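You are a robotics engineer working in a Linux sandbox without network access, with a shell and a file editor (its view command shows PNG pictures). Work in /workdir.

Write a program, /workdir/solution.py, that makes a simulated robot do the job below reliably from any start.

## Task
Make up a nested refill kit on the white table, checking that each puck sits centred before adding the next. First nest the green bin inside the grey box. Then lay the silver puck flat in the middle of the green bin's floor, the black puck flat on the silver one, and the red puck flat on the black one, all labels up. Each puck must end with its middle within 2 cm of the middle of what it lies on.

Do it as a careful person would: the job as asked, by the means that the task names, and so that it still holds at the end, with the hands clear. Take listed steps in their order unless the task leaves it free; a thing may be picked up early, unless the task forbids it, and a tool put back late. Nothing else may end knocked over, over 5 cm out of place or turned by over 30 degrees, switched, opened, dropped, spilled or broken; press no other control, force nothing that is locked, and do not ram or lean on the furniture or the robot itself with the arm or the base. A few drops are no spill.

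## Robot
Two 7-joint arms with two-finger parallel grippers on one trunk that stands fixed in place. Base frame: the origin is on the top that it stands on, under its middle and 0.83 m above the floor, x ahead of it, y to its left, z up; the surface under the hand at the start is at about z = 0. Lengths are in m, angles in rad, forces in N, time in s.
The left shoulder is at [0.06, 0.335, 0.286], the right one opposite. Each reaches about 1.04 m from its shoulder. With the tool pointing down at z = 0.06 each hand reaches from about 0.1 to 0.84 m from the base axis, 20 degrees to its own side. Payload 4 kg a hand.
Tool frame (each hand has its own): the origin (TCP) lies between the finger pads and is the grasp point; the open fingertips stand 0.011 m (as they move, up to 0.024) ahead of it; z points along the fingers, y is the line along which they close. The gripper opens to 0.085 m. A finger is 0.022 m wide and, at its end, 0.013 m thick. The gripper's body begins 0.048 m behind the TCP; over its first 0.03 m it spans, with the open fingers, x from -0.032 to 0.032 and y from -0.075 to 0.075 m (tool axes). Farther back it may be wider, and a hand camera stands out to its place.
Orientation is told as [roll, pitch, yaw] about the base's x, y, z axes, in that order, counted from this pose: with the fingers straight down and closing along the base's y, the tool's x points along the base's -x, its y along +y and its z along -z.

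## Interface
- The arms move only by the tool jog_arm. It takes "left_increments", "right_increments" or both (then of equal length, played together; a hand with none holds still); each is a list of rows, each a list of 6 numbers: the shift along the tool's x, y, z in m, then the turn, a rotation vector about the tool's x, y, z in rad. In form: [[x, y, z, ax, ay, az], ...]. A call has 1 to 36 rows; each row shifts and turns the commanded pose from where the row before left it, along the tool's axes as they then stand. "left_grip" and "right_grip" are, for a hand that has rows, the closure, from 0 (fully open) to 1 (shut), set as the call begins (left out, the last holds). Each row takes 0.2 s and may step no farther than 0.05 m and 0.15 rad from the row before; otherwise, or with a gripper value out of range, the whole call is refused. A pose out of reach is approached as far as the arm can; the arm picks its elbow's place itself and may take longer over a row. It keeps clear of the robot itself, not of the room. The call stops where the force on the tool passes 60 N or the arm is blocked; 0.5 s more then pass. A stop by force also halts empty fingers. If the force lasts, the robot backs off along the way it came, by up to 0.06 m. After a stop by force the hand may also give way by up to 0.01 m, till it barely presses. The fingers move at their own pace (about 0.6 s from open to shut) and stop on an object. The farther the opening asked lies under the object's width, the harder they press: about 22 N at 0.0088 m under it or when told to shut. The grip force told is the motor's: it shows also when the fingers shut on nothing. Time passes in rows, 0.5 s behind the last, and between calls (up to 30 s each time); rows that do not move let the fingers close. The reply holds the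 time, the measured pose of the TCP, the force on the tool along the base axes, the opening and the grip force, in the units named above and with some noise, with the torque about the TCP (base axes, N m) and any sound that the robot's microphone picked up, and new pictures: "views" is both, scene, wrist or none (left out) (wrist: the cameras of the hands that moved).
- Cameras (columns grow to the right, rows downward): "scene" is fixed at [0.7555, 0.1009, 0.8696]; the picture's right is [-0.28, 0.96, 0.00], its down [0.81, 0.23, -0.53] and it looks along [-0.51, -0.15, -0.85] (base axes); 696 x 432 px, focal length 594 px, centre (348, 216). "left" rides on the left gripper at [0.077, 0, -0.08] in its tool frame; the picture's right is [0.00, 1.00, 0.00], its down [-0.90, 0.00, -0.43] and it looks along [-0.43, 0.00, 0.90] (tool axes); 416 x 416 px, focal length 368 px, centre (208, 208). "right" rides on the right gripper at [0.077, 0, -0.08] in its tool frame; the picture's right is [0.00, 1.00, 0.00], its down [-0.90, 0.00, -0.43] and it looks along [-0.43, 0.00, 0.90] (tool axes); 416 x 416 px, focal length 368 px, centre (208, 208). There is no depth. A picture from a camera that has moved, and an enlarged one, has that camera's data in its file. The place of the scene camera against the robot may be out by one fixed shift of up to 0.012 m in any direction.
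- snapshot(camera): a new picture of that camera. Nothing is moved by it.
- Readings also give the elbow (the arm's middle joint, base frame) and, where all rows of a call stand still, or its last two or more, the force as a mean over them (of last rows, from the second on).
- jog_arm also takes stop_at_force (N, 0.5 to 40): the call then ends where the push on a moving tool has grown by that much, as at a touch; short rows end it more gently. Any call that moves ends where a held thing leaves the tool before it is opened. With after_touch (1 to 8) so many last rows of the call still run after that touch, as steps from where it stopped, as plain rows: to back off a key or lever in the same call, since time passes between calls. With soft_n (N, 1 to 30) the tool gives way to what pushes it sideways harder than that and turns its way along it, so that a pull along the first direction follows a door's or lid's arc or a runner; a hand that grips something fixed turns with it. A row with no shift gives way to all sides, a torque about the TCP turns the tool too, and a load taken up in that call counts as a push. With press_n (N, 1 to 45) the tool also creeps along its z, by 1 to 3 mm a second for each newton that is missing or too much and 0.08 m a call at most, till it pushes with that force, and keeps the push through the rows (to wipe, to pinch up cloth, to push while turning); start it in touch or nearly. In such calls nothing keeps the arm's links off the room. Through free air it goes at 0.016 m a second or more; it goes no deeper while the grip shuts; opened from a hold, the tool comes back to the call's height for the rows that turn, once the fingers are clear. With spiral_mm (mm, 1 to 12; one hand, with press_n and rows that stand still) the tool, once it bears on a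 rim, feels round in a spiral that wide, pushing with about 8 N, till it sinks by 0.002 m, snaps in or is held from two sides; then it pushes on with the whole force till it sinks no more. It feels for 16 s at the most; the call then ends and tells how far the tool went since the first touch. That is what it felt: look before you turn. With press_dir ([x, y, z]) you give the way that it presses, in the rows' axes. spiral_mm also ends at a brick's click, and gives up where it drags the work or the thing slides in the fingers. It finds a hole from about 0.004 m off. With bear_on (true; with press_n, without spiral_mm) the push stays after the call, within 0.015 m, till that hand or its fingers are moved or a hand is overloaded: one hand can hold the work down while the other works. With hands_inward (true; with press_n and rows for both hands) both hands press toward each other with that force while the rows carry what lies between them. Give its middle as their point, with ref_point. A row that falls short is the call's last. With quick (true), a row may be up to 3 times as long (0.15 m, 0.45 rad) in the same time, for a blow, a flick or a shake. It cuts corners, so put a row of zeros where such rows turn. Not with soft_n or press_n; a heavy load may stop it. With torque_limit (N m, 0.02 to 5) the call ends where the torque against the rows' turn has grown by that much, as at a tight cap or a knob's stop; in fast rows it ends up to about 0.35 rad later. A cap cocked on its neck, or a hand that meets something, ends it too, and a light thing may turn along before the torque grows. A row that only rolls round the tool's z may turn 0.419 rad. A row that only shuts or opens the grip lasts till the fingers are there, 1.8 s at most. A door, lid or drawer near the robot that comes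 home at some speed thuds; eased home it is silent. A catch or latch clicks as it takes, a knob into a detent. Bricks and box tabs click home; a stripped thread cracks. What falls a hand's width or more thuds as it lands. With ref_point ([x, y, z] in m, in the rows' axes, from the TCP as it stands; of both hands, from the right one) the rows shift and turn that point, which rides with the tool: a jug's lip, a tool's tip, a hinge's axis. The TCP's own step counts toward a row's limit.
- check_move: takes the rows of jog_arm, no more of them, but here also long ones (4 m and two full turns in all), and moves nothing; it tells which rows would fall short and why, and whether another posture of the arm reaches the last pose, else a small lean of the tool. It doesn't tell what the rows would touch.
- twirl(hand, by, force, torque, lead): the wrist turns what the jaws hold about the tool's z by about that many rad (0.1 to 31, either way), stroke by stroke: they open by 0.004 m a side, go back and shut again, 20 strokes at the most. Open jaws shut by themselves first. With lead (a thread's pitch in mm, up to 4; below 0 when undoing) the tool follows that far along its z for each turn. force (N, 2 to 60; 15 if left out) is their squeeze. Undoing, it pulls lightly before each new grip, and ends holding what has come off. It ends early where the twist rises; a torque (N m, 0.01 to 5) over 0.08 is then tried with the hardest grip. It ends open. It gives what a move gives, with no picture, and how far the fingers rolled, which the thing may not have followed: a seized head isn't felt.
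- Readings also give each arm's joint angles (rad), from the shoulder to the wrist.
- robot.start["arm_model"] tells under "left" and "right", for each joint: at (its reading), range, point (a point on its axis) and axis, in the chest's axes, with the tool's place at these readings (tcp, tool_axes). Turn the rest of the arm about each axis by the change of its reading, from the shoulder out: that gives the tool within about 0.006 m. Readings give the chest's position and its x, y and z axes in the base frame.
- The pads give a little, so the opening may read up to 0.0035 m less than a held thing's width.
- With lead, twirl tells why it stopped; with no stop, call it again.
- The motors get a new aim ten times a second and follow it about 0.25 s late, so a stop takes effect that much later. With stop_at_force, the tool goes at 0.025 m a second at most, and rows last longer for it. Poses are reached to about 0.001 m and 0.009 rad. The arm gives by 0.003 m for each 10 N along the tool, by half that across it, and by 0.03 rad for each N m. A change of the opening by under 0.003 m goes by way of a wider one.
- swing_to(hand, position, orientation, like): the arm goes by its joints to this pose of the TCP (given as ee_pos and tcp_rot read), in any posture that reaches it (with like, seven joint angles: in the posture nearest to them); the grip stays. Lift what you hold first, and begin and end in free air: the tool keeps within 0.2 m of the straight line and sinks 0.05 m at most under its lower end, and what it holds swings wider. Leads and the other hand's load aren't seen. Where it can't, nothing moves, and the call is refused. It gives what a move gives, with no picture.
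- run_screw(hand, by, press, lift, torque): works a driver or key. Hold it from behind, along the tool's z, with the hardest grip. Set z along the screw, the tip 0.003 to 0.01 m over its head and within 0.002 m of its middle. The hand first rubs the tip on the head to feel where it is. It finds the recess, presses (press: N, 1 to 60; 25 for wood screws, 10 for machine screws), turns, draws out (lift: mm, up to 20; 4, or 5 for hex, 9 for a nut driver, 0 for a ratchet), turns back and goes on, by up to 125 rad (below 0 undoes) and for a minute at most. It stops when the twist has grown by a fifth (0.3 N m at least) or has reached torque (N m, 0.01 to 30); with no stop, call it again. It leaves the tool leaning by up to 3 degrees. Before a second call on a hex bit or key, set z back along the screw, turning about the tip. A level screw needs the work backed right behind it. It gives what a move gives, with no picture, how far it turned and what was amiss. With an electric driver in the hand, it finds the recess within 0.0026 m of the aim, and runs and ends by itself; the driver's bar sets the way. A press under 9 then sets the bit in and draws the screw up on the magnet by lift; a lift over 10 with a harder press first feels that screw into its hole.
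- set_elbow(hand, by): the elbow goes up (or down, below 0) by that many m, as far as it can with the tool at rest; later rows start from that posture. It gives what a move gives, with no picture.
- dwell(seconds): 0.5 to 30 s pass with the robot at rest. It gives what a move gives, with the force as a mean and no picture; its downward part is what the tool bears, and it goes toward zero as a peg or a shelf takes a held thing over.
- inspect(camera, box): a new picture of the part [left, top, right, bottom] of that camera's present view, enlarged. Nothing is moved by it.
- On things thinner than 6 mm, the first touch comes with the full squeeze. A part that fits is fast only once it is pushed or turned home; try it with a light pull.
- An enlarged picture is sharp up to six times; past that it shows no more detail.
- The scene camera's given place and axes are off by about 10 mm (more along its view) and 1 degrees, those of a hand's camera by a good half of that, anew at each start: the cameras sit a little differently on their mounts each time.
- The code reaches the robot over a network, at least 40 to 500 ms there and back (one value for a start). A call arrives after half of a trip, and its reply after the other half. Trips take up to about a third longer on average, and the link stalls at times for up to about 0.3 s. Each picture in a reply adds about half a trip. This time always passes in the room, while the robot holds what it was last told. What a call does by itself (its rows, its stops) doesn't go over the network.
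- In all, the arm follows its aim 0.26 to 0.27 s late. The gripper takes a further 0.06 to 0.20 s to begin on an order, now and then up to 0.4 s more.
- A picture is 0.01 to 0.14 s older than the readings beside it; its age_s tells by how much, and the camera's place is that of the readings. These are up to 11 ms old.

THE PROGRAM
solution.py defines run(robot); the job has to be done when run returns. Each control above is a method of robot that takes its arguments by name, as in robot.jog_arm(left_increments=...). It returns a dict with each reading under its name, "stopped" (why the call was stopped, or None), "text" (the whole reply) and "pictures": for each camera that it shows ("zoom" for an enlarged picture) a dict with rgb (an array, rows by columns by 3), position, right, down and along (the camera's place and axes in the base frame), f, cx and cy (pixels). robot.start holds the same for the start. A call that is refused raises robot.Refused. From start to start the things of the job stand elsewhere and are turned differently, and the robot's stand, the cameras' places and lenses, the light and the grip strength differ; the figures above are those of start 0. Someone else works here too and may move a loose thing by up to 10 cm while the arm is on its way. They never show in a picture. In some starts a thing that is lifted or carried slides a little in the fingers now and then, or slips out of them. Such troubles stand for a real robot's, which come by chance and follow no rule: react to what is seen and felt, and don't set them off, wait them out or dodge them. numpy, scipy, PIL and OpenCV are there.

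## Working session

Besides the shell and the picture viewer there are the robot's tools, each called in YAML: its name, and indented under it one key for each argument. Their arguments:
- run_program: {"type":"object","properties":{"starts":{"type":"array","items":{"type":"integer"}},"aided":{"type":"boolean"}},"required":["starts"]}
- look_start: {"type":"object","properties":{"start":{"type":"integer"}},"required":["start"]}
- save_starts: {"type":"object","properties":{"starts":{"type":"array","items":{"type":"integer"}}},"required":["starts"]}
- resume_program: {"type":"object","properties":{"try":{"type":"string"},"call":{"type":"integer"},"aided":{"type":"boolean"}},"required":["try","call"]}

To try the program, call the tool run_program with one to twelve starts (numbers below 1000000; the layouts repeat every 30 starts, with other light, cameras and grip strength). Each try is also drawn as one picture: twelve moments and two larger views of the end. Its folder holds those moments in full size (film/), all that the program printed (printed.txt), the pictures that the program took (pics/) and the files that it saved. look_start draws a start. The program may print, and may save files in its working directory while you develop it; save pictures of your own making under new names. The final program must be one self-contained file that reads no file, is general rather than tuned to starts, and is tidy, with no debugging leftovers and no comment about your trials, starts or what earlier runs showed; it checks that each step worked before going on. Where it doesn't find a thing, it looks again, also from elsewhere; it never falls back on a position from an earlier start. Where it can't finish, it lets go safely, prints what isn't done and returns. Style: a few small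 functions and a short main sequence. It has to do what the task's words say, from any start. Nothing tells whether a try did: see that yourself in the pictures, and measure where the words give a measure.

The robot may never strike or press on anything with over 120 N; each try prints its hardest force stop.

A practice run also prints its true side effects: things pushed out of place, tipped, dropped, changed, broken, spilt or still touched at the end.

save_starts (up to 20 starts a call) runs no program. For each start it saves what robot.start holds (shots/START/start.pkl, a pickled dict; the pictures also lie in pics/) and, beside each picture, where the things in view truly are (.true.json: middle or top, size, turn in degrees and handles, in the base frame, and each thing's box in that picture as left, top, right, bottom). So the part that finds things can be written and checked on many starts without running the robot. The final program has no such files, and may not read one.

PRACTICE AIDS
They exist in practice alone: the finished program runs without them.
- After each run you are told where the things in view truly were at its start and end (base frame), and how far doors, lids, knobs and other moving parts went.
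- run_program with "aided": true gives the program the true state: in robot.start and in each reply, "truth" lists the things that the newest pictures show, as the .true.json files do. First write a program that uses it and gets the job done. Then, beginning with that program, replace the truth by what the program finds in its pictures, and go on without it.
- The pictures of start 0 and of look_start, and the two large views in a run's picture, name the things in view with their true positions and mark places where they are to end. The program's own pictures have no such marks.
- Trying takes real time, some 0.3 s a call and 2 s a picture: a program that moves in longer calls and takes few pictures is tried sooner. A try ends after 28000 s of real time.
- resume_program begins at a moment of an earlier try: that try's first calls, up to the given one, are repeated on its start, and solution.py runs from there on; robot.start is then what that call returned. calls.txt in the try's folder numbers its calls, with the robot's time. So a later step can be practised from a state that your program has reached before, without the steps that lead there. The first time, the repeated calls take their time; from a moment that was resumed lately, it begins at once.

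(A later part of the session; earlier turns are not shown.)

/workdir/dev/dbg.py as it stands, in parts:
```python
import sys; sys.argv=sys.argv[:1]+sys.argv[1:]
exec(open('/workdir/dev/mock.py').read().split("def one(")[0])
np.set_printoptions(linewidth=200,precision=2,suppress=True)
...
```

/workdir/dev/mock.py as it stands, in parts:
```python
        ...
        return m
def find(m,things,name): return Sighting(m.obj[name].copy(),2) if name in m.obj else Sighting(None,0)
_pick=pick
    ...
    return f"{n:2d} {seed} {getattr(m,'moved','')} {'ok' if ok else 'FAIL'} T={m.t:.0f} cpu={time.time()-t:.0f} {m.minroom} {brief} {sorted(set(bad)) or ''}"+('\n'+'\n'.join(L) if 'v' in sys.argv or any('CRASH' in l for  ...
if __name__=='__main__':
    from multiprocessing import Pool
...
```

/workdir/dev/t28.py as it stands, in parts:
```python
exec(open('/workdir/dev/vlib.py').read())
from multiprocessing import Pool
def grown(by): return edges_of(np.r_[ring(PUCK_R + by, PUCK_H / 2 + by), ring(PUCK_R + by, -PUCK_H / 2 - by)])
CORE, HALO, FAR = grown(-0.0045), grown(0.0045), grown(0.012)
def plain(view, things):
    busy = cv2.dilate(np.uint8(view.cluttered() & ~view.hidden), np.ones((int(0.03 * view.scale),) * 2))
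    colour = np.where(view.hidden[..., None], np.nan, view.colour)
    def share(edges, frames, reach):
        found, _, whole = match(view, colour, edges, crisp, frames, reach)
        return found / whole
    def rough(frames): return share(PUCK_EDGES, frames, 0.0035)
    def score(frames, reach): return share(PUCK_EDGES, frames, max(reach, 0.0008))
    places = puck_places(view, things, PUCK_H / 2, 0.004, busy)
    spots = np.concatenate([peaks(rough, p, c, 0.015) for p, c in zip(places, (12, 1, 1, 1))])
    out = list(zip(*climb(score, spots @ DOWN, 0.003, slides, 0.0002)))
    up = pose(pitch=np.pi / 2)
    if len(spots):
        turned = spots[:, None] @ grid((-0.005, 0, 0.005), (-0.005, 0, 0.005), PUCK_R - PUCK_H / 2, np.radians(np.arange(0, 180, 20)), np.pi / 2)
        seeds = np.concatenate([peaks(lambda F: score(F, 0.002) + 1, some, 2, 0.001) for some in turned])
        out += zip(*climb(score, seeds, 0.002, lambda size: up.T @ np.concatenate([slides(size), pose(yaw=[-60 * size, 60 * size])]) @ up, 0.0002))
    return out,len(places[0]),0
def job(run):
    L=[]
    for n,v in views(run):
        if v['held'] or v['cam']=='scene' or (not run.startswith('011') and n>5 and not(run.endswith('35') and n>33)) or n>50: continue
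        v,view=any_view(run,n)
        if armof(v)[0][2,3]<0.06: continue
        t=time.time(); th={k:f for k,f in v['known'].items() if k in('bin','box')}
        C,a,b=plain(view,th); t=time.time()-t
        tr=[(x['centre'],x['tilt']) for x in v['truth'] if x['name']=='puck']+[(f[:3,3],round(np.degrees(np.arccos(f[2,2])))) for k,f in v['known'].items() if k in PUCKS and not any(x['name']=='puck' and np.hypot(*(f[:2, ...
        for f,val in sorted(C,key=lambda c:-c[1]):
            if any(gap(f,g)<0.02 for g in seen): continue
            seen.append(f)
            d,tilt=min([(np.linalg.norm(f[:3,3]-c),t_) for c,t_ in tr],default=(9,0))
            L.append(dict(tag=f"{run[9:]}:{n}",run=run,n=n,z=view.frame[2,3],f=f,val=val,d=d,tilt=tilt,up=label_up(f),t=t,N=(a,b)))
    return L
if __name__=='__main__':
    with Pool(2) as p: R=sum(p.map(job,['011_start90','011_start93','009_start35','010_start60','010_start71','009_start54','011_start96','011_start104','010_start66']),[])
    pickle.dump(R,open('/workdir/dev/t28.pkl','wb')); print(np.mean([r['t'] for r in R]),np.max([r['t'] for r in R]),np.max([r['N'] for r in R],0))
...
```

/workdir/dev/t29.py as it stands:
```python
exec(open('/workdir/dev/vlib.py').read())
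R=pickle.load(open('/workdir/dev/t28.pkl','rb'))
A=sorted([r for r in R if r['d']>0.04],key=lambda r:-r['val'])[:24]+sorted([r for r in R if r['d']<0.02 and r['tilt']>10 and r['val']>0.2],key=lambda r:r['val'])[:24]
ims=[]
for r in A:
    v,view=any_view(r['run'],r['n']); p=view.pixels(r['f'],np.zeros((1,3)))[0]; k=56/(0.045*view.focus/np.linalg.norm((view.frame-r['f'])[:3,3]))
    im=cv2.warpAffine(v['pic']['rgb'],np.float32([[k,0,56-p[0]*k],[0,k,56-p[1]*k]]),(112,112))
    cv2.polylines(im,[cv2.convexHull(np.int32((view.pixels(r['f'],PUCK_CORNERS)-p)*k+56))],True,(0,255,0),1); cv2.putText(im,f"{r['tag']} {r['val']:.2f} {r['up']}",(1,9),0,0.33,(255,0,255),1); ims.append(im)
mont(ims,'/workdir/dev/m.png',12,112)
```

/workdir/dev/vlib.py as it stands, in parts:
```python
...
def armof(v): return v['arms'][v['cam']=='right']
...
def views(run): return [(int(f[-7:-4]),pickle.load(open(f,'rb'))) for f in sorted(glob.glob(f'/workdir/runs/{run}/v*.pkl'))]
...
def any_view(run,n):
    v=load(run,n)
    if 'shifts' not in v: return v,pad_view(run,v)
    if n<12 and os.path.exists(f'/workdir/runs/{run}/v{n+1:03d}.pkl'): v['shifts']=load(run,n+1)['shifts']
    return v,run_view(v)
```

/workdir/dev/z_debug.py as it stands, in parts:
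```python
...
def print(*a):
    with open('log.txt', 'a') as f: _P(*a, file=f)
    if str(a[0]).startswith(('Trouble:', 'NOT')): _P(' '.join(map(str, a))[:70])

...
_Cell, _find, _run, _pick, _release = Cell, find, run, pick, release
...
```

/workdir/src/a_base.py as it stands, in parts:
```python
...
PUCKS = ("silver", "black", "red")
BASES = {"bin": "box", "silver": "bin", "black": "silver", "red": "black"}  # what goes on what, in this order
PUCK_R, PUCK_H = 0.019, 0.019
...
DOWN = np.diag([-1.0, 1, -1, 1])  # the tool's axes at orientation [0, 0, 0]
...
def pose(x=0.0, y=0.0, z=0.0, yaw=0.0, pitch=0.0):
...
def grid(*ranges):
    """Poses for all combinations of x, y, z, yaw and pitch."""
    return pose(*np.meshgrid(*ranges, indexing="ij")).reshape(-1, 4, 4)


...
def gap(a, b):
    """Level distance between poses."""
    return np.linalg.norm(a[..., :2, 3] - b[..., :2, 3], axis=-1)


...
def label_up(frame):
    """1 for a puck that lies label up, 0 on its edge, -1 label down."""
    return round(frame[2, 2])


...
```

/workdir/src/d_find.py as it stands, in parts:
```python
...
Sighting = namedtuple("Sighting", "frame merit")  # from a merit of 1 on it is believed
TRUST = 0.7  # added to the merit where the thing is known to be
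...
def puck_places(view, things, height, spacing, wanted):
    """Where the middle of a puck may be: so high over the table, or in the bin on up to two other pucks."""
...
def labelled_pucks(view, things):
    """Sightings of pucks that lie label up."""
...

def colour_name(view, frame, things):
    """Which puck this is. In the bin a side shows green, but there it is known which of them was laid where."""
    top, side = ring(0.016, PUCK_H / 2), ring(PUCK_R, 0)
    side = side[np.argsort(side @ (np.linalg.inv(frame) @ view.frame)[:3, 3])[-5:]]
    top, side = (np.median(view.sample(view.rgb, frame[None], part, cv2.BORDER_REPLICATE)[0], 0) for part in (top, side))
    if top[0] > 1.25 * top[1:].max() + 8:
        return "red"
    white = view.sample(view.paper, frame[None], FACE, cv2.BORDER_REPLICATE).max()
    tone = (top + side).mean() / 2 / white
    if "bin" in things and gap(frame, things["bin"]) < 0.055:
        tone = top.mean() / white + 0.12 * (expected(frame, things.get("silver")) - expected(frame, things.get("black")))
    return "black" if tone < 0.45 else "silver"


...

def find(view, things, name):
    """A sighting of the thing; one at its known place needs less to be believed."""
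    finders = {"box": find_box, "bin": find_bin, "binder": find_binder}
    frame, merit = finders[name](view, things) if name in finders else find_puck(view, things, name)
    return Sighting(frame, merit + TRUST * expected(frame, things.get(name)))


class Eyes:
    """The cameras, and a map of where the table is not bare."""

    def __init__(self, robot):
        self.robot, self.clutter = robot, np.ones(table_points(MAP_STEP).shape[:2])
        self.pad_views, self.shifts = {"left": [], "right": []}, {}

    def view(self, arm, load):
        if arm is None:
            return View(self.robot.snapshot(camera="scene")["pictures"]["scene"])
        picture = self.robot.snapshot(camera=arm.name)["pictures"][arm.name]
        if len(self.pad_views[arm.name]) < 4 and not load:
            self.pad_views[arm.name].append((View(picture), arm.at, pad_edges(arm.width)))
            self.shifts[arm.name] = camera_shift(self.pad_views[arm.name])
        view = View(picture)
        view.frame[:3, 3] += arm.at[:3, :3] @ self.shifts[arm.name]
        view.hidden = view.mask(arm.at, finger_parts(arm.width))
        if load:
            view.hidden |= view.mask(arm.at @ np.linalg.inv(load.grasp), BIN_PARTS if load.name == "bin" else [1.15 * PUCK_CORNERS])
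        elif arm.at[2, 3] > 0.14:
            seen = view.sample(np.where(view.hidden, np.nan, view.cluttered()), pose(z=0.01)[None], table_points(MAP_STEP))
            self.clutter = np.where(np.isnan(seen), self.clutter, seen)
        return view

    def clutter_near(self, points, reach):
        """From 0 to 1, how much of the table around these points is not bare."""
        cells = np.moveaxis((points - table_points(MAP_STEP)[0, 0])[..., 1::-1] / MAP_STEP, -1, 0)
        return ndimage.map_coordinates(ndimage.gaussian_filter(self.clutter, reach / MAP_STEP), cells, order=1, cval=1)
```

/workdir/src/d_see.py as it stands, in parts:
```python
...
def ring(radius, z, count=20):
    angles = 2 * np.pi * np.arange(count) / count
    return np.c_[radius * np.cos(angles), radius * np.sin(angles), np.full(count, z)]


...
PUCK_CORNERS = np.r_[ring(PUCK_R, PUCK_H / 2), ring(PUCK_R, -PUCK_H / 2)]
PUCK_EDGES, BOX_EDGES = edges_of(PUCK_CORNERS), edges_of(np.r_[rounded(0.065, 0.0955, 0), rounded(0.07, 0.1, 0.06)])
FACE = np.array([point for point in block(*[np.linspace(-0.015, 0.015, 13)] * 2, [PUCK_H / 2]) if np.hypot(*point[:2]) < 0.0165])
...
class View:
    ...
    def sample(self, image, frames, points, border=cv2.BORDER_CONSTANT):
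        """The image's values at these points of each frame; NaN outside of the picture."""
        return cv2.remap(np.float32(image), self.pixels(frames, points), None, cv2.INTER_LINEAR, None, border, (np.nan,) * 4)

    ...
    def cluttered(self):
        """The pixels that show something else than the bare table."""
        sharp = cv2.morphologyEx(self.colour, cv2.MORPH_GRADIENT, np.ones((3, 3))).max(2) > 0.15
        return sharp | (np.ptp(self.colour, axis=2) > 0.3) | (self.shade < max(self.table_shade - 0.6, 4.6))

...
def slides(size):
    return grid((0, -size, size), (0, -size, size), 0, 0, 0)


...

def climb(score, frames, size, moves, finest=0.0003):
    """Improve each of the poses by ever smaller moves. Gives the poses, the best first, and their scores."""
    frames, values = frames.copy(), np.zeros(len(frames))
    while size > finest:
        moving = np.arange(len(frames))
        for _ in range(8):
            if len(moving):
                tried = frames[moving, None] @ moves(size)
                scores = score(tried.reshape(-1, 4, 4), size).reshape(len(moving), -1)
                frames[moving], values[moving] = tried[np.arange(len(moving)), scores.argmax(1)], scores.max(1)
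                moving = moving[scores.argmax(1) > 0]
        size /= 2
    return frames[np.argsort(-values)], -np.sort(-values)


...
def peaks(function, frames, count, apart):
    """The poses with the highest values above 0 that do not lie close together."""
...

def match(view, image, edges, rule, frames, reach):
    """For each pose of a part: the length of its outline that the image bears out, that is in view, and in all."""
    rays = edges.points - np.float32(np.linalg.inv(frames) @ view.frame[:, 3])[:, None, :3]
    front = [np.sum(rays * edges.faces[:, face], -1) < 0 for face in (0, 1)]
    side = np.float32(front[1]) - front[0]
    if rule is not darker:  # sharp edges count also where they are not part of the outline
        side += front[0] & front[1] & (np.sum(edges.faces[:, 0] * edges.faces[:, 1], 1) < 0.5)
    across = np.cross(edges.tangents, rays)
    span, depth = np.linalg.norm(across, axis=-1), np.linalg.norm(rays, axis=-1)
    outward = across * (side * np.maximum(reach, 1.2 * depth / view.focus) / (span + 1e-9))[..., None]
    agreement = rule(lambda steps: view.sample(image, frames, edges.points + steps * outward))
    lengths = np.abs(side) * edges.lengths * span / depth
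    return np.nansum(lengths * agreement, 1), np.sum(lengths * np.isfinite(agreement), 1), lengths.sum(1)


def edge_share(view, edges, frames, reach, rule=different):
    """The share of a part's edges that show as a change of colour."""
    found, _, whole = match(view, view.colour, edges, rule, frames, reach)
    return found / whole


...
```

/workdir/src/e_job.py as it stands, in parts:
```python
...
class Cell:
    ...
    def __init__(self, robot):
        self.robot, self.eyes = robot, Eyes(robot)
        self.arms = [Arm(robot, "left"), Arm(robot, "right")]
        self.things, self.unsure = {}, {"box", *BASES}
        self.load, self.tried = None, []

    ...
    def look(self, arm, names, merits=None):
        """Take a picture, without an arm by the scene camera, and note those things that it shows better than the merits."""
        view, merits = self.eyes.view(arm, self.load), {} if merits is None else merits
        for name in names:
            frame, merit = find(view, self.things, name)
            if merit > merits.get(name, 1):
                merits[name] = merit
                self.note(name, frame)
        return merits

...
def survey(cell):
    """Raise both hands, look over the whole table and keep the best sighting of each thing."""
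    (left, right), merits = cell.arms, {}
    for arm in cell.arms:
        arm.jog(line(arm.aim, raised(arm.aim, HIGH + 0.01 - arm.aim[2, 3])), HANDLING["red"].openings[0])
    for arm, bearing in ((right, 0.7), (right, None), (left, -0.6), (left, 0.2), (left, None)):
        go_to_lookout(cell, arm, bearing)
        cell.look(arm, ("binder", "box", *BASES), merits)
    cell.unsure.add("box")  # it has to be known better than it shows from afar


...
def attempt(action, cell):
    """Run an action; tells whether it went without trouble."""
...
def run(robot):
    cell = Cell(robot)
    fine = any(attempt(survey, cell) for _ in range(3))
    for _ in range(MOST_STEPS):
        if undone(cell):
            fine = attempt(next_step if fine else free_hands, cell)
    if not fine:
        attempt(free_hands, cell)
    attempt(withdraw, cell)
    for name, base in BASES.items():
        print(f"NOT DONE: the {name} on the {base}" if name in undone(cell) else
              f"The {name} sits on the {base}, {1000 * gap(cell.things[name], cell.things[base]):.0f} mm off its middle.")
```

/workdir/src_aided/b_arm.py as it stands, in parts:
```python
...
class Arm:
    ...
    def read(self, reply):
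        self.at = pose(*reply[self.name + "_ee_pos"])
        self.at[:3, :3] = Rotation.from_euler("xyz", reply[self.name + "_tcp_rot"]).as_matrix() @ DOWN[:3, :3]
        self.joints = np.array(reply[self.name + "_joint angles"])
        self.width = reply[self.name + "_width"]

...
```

View /workdir/dev/m.png

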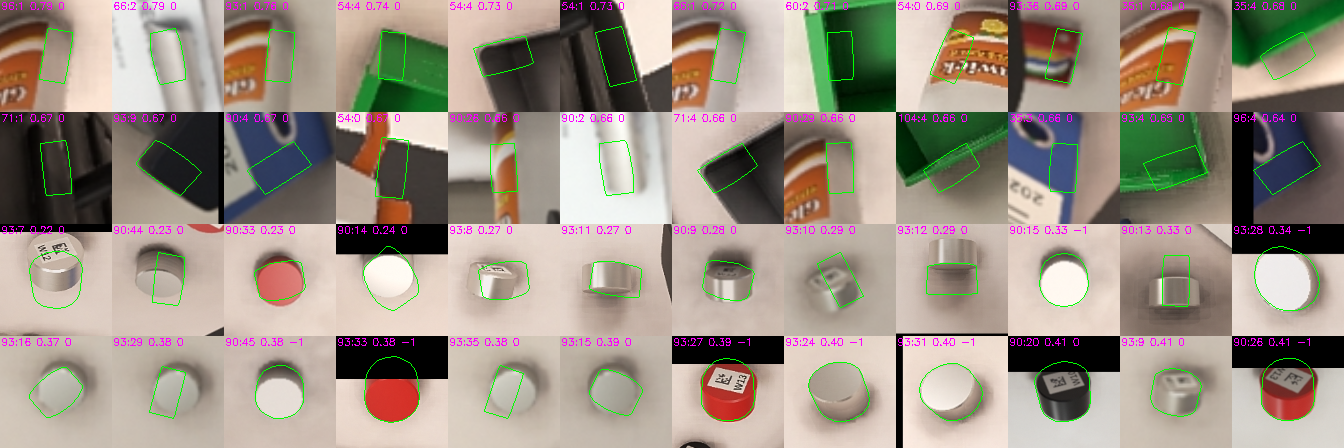

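```bash
cd /workdir && python3 - <<'E'
p='/workdir/dev/t28.py'; s=open(p).read()
a=s.index('def grown'); b=s.index('def job')
s=s[:a]+'''def plain(view, things):
    cluttered = view.cluttered()
    busy = cv2.dilate(np.uint8(cluttered & ~view.hidden), np.ones((int(0.03 * view.scale),) * 2))
    crowd = np.where(view.hidden, 0.5, cv2.dilate(np.uint8(cluttered), np.ones((int(0.004 * view.scale),) * 2)))
    def lonely(frames):
        return 1 - np.nan_to_num(match(view, crowd, PUCK_EDGES, OUT, frames, 0.004)[0]) / match(view, crowd, PUCK_EDGES, OUT, frames, 0.004)[2]
    def rough(frames): return edge_share(view, PUCK_EDGES, frames, 0.004) + lonely(frames) - 0.5
    def score(frames, reach): return (edge_share(view, PUCK_EDGES, frames, max(reach, 0.0007)) + edge_share(view, PUCK_EDGES, frames, max(reach, 0.0007), crisp)) / 2 + 0.5 * lonely(frames)
    places = puck_places(view, things, PUCK_H / 2, 0.004, busy)
    spots = np.concatenate([peaks(rough, p, c, 0.015) for p, c in zip(places, (8, 1, 1, 1))])
    out = list(zip(*climb(score, (spots[:, None] @ slides(0.005)).reshape(-1, 4, 4) @ DOWN, 0.003, slides, 0.0002)))
    up = pose(pitch=np.pi / 2)
    if len(spots):
        turned = spots[:, None] @ grid(*[np.linspace(-0.012, 0.012, 7)] * 2, PUCK_R - PUCK_H / 2, np.radians(np.arange(0, 180, 20)), np.pi / 2)
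        seeds = np.concatenate([peaks(lambda F: score(F, 0.002) + 1, some, 3, 0.001) for some in turned])
        out += zip(*climb(score, seeds, 0.002, lambda size: up.T @ np.concatenate([slides(size), pose(yaw=[-60 * size, 60 * size])]) @ up, 0.0002))
    out = [(f, v - 0.5 + 0.5 * (lonely(f[None])[0] - 1)) for f, v in sorted(out, key=lambda c: -c[1])]
    return out,len(places[0]),0
def OUT(across): return np.maximum(across(2), across(3))
'''+s[b:]
s=s.replace("for f,val in sorted(C,key=lambda c:-c[1]):","for f,val in C:")
open(p,'w').write(s)
p='/workdir/src/d_see.py'; s=open(p).read()
s=s.replace("if rule is not darker:","if rule in (different, crisp):")
open(p,'w').write(s)
E
export OMP_NUM_THREADS=1 OPENBLAS_NUM_THREADS=1; time python3 dev/t28.py; sed -i "s/r\['val'\]>0.2/r['val']>-0.2/" dev/t29.py; python3 dev/t29.py
```

```text
2.3858335006750373 3.754283905029297 [26499     0]
true -1 55 [0.16 0.33 0.39 0.4  0.4  0.4  0.41 0.41 0.42 0.42 0.42 0.42 0.43 0.44 0.44 0.46 0.47 0.48 0.49 0.49 0.5  0.52 0.52 0.53 0.55 0.55 0.57 0.58 0.62 0.63 0.66 0.67 0.71 0.73 0.8  0.82 0.83 0.84 0.85
 0.86 0.88 0.91 0.92 0.93 0.95 0.95 0.96 0.96 0.96 0.97 0.97 0.97 0.99 1.   1.  ]
wrong attitude 90:26 z0.16 0.51 d13 u-1 t90 | 93:27 z0.17 0.05 d20 u-1 t90 | 93:33 z0.17 0.01 d22 u-1 t90 | 90:10 z0.50 0.01 d14 u-1 t90 | 93:28 z0.34 0.01 d21 u-1 t90 | 90:40 z0.50 -0.00 d25 u-1 t90
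false 90:37 z0.20 0.21 d105 u-1 t180 | 90:35 z0.50 0.20 d122 u-1 t90 | 93:13 z0.17 0.20 d294 u-1 t180 | 90:30 z0.26 0.20 d125 u-1 t90 | 93:20 z0.34 0.19 d98 u-1 t90 | 90:11 z0.50 0.18 d118 u-1 t90 | 90:23 z0.50 0.17 d122 u-1 t90 | 96:3 z0.52 0.16 d238 u-1 t0 | 90:14 z0.16 0.16 d202 u-1 t0 | 104:1 z0.51 0.15 d415 u-1 t0
true 0 54 [-0.11  0.15  0.24  0.36  0.39  0.46  0.47  0.47  0.47  0.48  0.5   0.5   0.5   0.54  0.54  0.55  0.57  0.58  0.58  0.58  0.59  0.59  0.6   0.61  0.68  0.69  0.69  0.69  0.71  0.71  0.73  0.73  0.73
  0.74  0.75  0.75  0.75  0.77  0.77  0.78  0.79  0.8   0.81  0.84  0.85  0.86  0.87  0.88  0.89  0.91  0.97  0.99  1.    1.  ]
wrong attitude 96:1 z0.51 0.58 d11 u0 t0 | 66:0 z0.52 0.56 d17 u0 t0 | 54:4 z0.52 0.55 d16 u0 t0 | 71:3 z0.51 0.54 d13 u0 t0 | 60:0 z0.51 0.53 d18 u0 t0 | 93:10 z0.52 0.53 d10 u0 t0
false 93:21 z0.52 0.54 d260 u0 t180 | 90:3 z0.50 0.53 d405 u0 t0 | 93:16 z0.52 0.51 d259 u0 t180 | 90:3 z0.50 0.50 d425 u0 t0 | 60:4 z0.50 0.49 d516 u0 t0 | 93:9 z0.52 0.49 d312 u0 t90 | 96:2 z0.52 0.49 d75 u0 t0 | 93:1 z0.52 0.48 d149 u0 t0 | 66:2 z0.50 0.47 d331 u0 t0 | 54:0 z0.51 0.46 d316 u0 t0
real	3m27.762s
user	5m29.874s
sys	0m1.199s
```

View /workdir/dev/m.png

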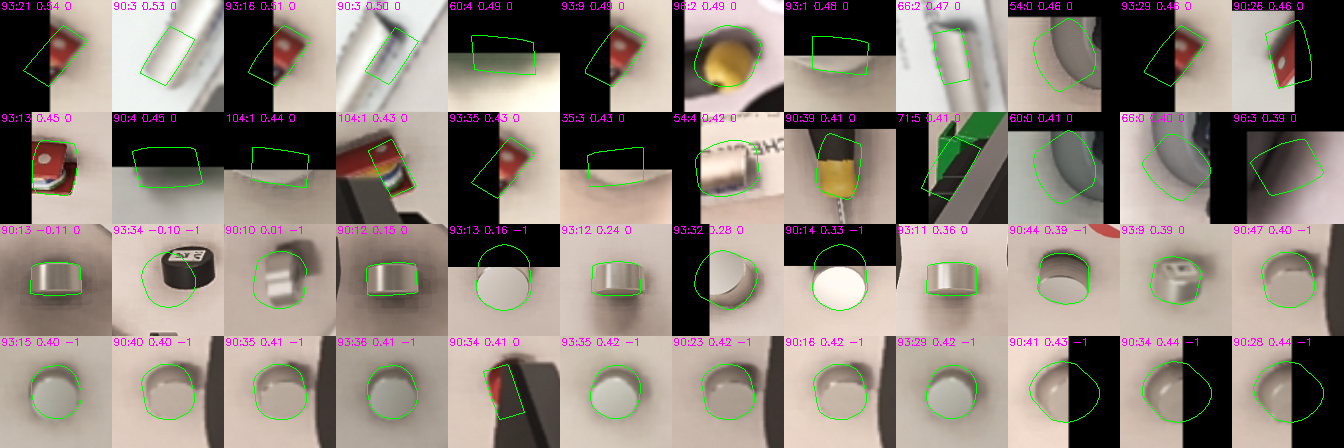

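```bash
cd /workdir && python3 - <<'E'
p='/workdir/src/d_see.py'; s=open(p).read()
s=s.replace('''def match(view''','''def bare_outside(across):
    return 1 - np.maximum(across(2), across(3))


def match(view''')
s=s.replace("(self.shade < max(self.table_shade - 0.6, 4.6))","(self.shade < max(self.table_shade - 0.8, 4.5))")
s=s.replace('''def edge_share(view, edges, frames, reach, rule=different):
    """The share of a part's edges that show as a change of colour."""
    found, _, whole = match(view, view.colour, edges, rule, frames, reach)''','''def edge_share(view, edges, frames, reach, rule=different, image=None):
    """The share of a part's edges for which the rule holds, by default that they show as a change of colour."""
    found, _, whole = match(view, view.colour if image is None else image, edges, rule, frames, reach)''')
s=s.replace('''def climb(''','''def edge_moves(size):
    """Level moves in the frame of a puck that stands on its edge."""
    return pose(pitch=-np.pi / 2) @ np.concatenate([slides(size), pose(yaw=[-60 * size, 60 * size])]) @ pose(pitch=np.pi / 2)


def climb(''')
open(p,'w').write(s)

p='/workdir/src/d_find.py'; s=open(p).read()
a=s.index('def colour_name'); b=s.index('class Eyes')
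s=s[:a]+'''def tumbled_pucks(view, things, known, lost):
    """Sightings of pucks that lie label down or stand on edge, by their outline: at the known place, or anywhere if lost."""
    crowd = np.where(view.hidden, 0.5, cv2.dilate(np.uint8(view.cluttered()), np.ones((int(0.004 * view.scale),) * 2)))

    def alone(frames):
        return edge_share(view, PUCK_EDGES, frames, 0.004, bare_outside, crowd)

    def score(frames, reach=0.002):
        return sum(edge_share(view, PUCK_EDGES, frames, max(reach, 0.0007), rule) for rule in (different, crisp)) + alone(frames)

    spots = [pose(*known[:2, 3], known[2, 3] - (0 if label_up(known) else PUCK_R - PUCK_H / 2))]
    if lost:
        busy = cv2.dilate(np.uint8(crowd > 0.5), np.ones((int(0.026 * view.scale),) * 2))
        for places, count in zip(puck_places(view, things, PUCK_H / 2, 0.004, busy), (8, 1, 1, 1)):
            spots += list(peaks(lambda frames: edge_share(view, PUCK_EDGES, frames, 0.004) + alone(frames) - 0.5, places, count, 0.015))
    span, turns = np.linspace(-0.012, 0.012, 7), np.arctan2(known[1, 2], known[0, 2]) + np.radians(np.arange(-80, 81, 20))
    fits = []
    for offsets, moves, least in ((grid(span, span, 0, 0, np.pi), slides, 0.33),
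                                  (grid(span, span, PUCK_R - PUCK_H / 2, turns, np.pi / 2), edge_moves, 0.55)):
        frames, values = climb(score, np.concatenate([peaks(score, spot @ offsets, 3, 0.001) for spot in spots]), 0.002, moves, 0.0002)
        fits += [(value, Sighting(frame, min(((value + alone(frame[None])[0]) / 2 - 1) / least, 1.01))) for frame, value in zip(frames, values)]
    return [sighting for _, sighting in sorted(fits, key=lambda fit: -fit[0])]


def colour_name(view, frame, things):
    """Which puck this is. In the bin a side shows green, but there it is known which of them was laid where."""
    side, up = ring(PUCK_R, 0), label_up(frame)
    side = side[np.argsort(side @ (np.linalg.inv(frame) @ view.frame)[:3, 3])[-5:]]
    top, side = (np.median(view.sample(view.rgb, frame[None], part, cv2.BORDER_REPLICATE)[0], 0)
                 for part in (ring(0.016, up * PUCK_H / 2) if up else side, side))
    if top[0] > 1.25 * top[1:].max() + 8:
        return "red"
    white = view.sample(view.paper, frame[None], FACE, cv2.BORDER_REPLICATE).max() if up > 0 else np.exp(view.table_shade) - 25
    tone = (top + side).mean() / 2 / white
    if "bin" in things and gap(frame, things["bin"]) < 0.055:
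        tone = top.mean() / white + 0.12 * (expected(frame, things.get("silver")) - expected(frame, things.get("black")))
    return "black" if tone < 0.45 else "silver"


def expected(frame, known):
    """1 if a thing in this pose lies as it was known to, else 0."""
    return int(known is not None and gap(frame, known) < 0.02 and abs((frame - known)[2, 3]) < 0.008 and label_up(frame) == label_up(known))


def find_puck(view, things, name, lost):
    """The best sighting of this puck that does not lie under a better one in the picture."""
    def trusted(sighting):
        return sighting.merit + TRUST * expected(sighting.frame, things.get(colour_name(view, sighting.frame, things)))

    def sightings():
        yield from sorted(labelled_pucks(view, things), key=trusted, reverse=True)
        known = things.get(name, pose(z=-1))
        if lost or label_up(known) < 1:
            yield from tumbled_pucks(view, things, known, lost)

    taken = np.zeros_like(view.hidden)
    for sighting in (sighting for sighting in sightings() if trusted(sighting) > 1):
        mask = view.mask(sighting.frame, [PUCK_CORNERS])
        if colour_name(view, sighting.frame, things) == name and np.sum(mask & ~taken) > 0.5 * mask.sum():
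            return sighting
        taken |= mask
    return Sighting(None, 0)


def find(view, things, name, lost=False):
    """A sighting of the thing; one at its known place needs less to be believed."""
    finders = {"box": find_box, "bin": find_bin, "binder": find_binder}
    frame, merit = finders[name](view, things) if name in finders else find_puck(view, things, name, lost)
    return Sighting(frame, 0 if frame is None else merit + TRUST * expected(frame, things.get(name)))


'''+s[b:]
open(p,'w').write(s)
p='/workdir/src/e_job.py'; s=open(p).read()
s=s.replace("find(view, self.things, name)","find(view, self.things, name, name in self.unsure)")
s=s.replace('''        self.things, self.unsure = {}, {"box", *BASES}''','''        self.things, self.unsure = {}, set()''')
s=s.replace('''    cell.unsure.add("box")  # it has to be known better than it shows from afar
''','')
s=s.replace('''    fine = any(attempt(survey, cell) for _ in range(3))
''','''    fine = any(attempt(survey, cell) for _ in range(3))
    cell.unsure = {"box"} | set(BASES) - set(cell.things)  # the box has to be known better than it shows from afar
''')
open(p,'w').write(s)
p='/workdir/dev/z_debug.py'; s=open(p).read()
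s=s.replace("def find(view, things, name):\n    f, m = _find(view, things, name)","def find(view, things, name, lost=False):\n    f, m = _find(view, things, name, lost)")
open(p,'w').write(s)
p='/workdir/dev/mock.py'; s=open(p).read()
s=s.replace("def find(m,things,name):","def find(m,things,name,lost=False):")
open(p,'w').write(s)
E
cat > dev/t30.py <<'E'
exec(open('/workdir/dev/vlib.py').read())
from multiprocessing import Pool
_T,_L=tumbled_pucks,labelled_pucks; CACHE={}
def tumbled_pucks(view,*a):
    if CACHE.get('v') is not view: CACHE.update(v=view,r=_T(view,*a))
    return CACHE['r']
def job(run):
    L=[]; last={}
    for n,v in views(run):
        last.update(v['out'])
        if v['held'] or v['cam']=='scene' or (not run.startswith('011') and n>5 and not(run.endswith('35') and n>33)) or n>50: continue
        v,view=any_view(run,n)
        if armof(v)[0][2,3]<0.06: continue
        th={k:f for k,f in v['known'].items() if k in('bin','box')}
        if run.endswith('93') and n>=33: last['red']=v['known']['red']; last['red_tilt']=180; last['silver']=v['known']['silver']; last['silver_tilt']=180;last['black']=v['known']['black']; last['black_tilt']=90
        for k in PUCKS:
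            if k not in last: continue
            tr,tilt=last[k],last[k+'_tilt']; f,m=find(view,th,k,True)
            vis=edge_share(view,PUCK_EDGES,tr[None],0.002,bare_outside,1.0*view.hidden)[0]
            L.append(dict(tag=f"{run[9:]}:{n} z{view.frame[2,3]:.2f} {k} t{tilt}",run=run,n=n,f=f,m=m,vis=vis,tilt=tilt,d=np.linalg.norm((f-tr)[:3,3]) if f is not None else 9,up=label_up(f) if f is not None else None,near=gap(view.frame,tr)))
    return L
if __name__=='__main__':
    with Pool(2) as p: R=sum(p.map(job,['011_start90','011_start93','009_start35','010_start60','010_start71','009_start54','011_start96','011_start104','010_start66']),[])
    F=lambda A:' | '.join(f"{r['tag']} u{r['up']} d{r['d']*1000:.0f}" for r in A)
    for tl in (0,90,180):
        A=[r for r in R if abs(r['tilt']-tl)<15 and r['vis']>0.9 and r['near']<0.4]; want={0:1,90:0,180:-1}[tl]
        print(tl,len(A),'ok',sum(r['d']<0.025 and r['up']==want for r in A)); print('  attitude',F([r for r in A if r['d']<0.025 and r['up']!=want])); print('  missed',F([r for r in A if r['f'] is None]))
    print('ghosts',F([r for r in R if r['f'] is not None and r['d']>0.025]))
E
export OMP_NUM_THREADS=1 OPENBLAS_NUM_THREADS=1; time python3 dev/t30.py
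```

```text
0 67 ok 65
  attitude 90:20 z0.16 red t0 u-1 d2
  missed 35:34 z0.21 red t0 uNone d9000
90 36 ok 25
  attitude 90:9 z0.32 silver t90 u-1 d10 | 90:29 z0.50 red t90 u1 d15 | 93:9 z0.52 silver t90 u-1 d10
  missed 90:12 z0.26 silver t90 uNone d9000 | 90:13 z0.21 silver t90 uNone d9000 | 90:28 z0.50 red t90 uNone d9000 | 93:8 z0.34 silver t90 uNone d9000 | 93:10 z0.52 silver t90 uNone d9000 | 93:12 z0.22 silver t90 uNone d9000 | 93:21 z0.52 black t90 uNone d9000 | 93:35 z0.52 black t90 uNone d9000
180 36 ok 32
  attitude 
  missed 90:44 z0.16 silver t180 uNone d9000
ghosts 93:21 z0.52 silver t180 u1 d182 | 93:35 z0.52 silver t180 u1 d181 | 93:36 z0.52 red t180 u1 d314
real	3m27.554s
user	5m31.935s
sys	0m3.183s
```

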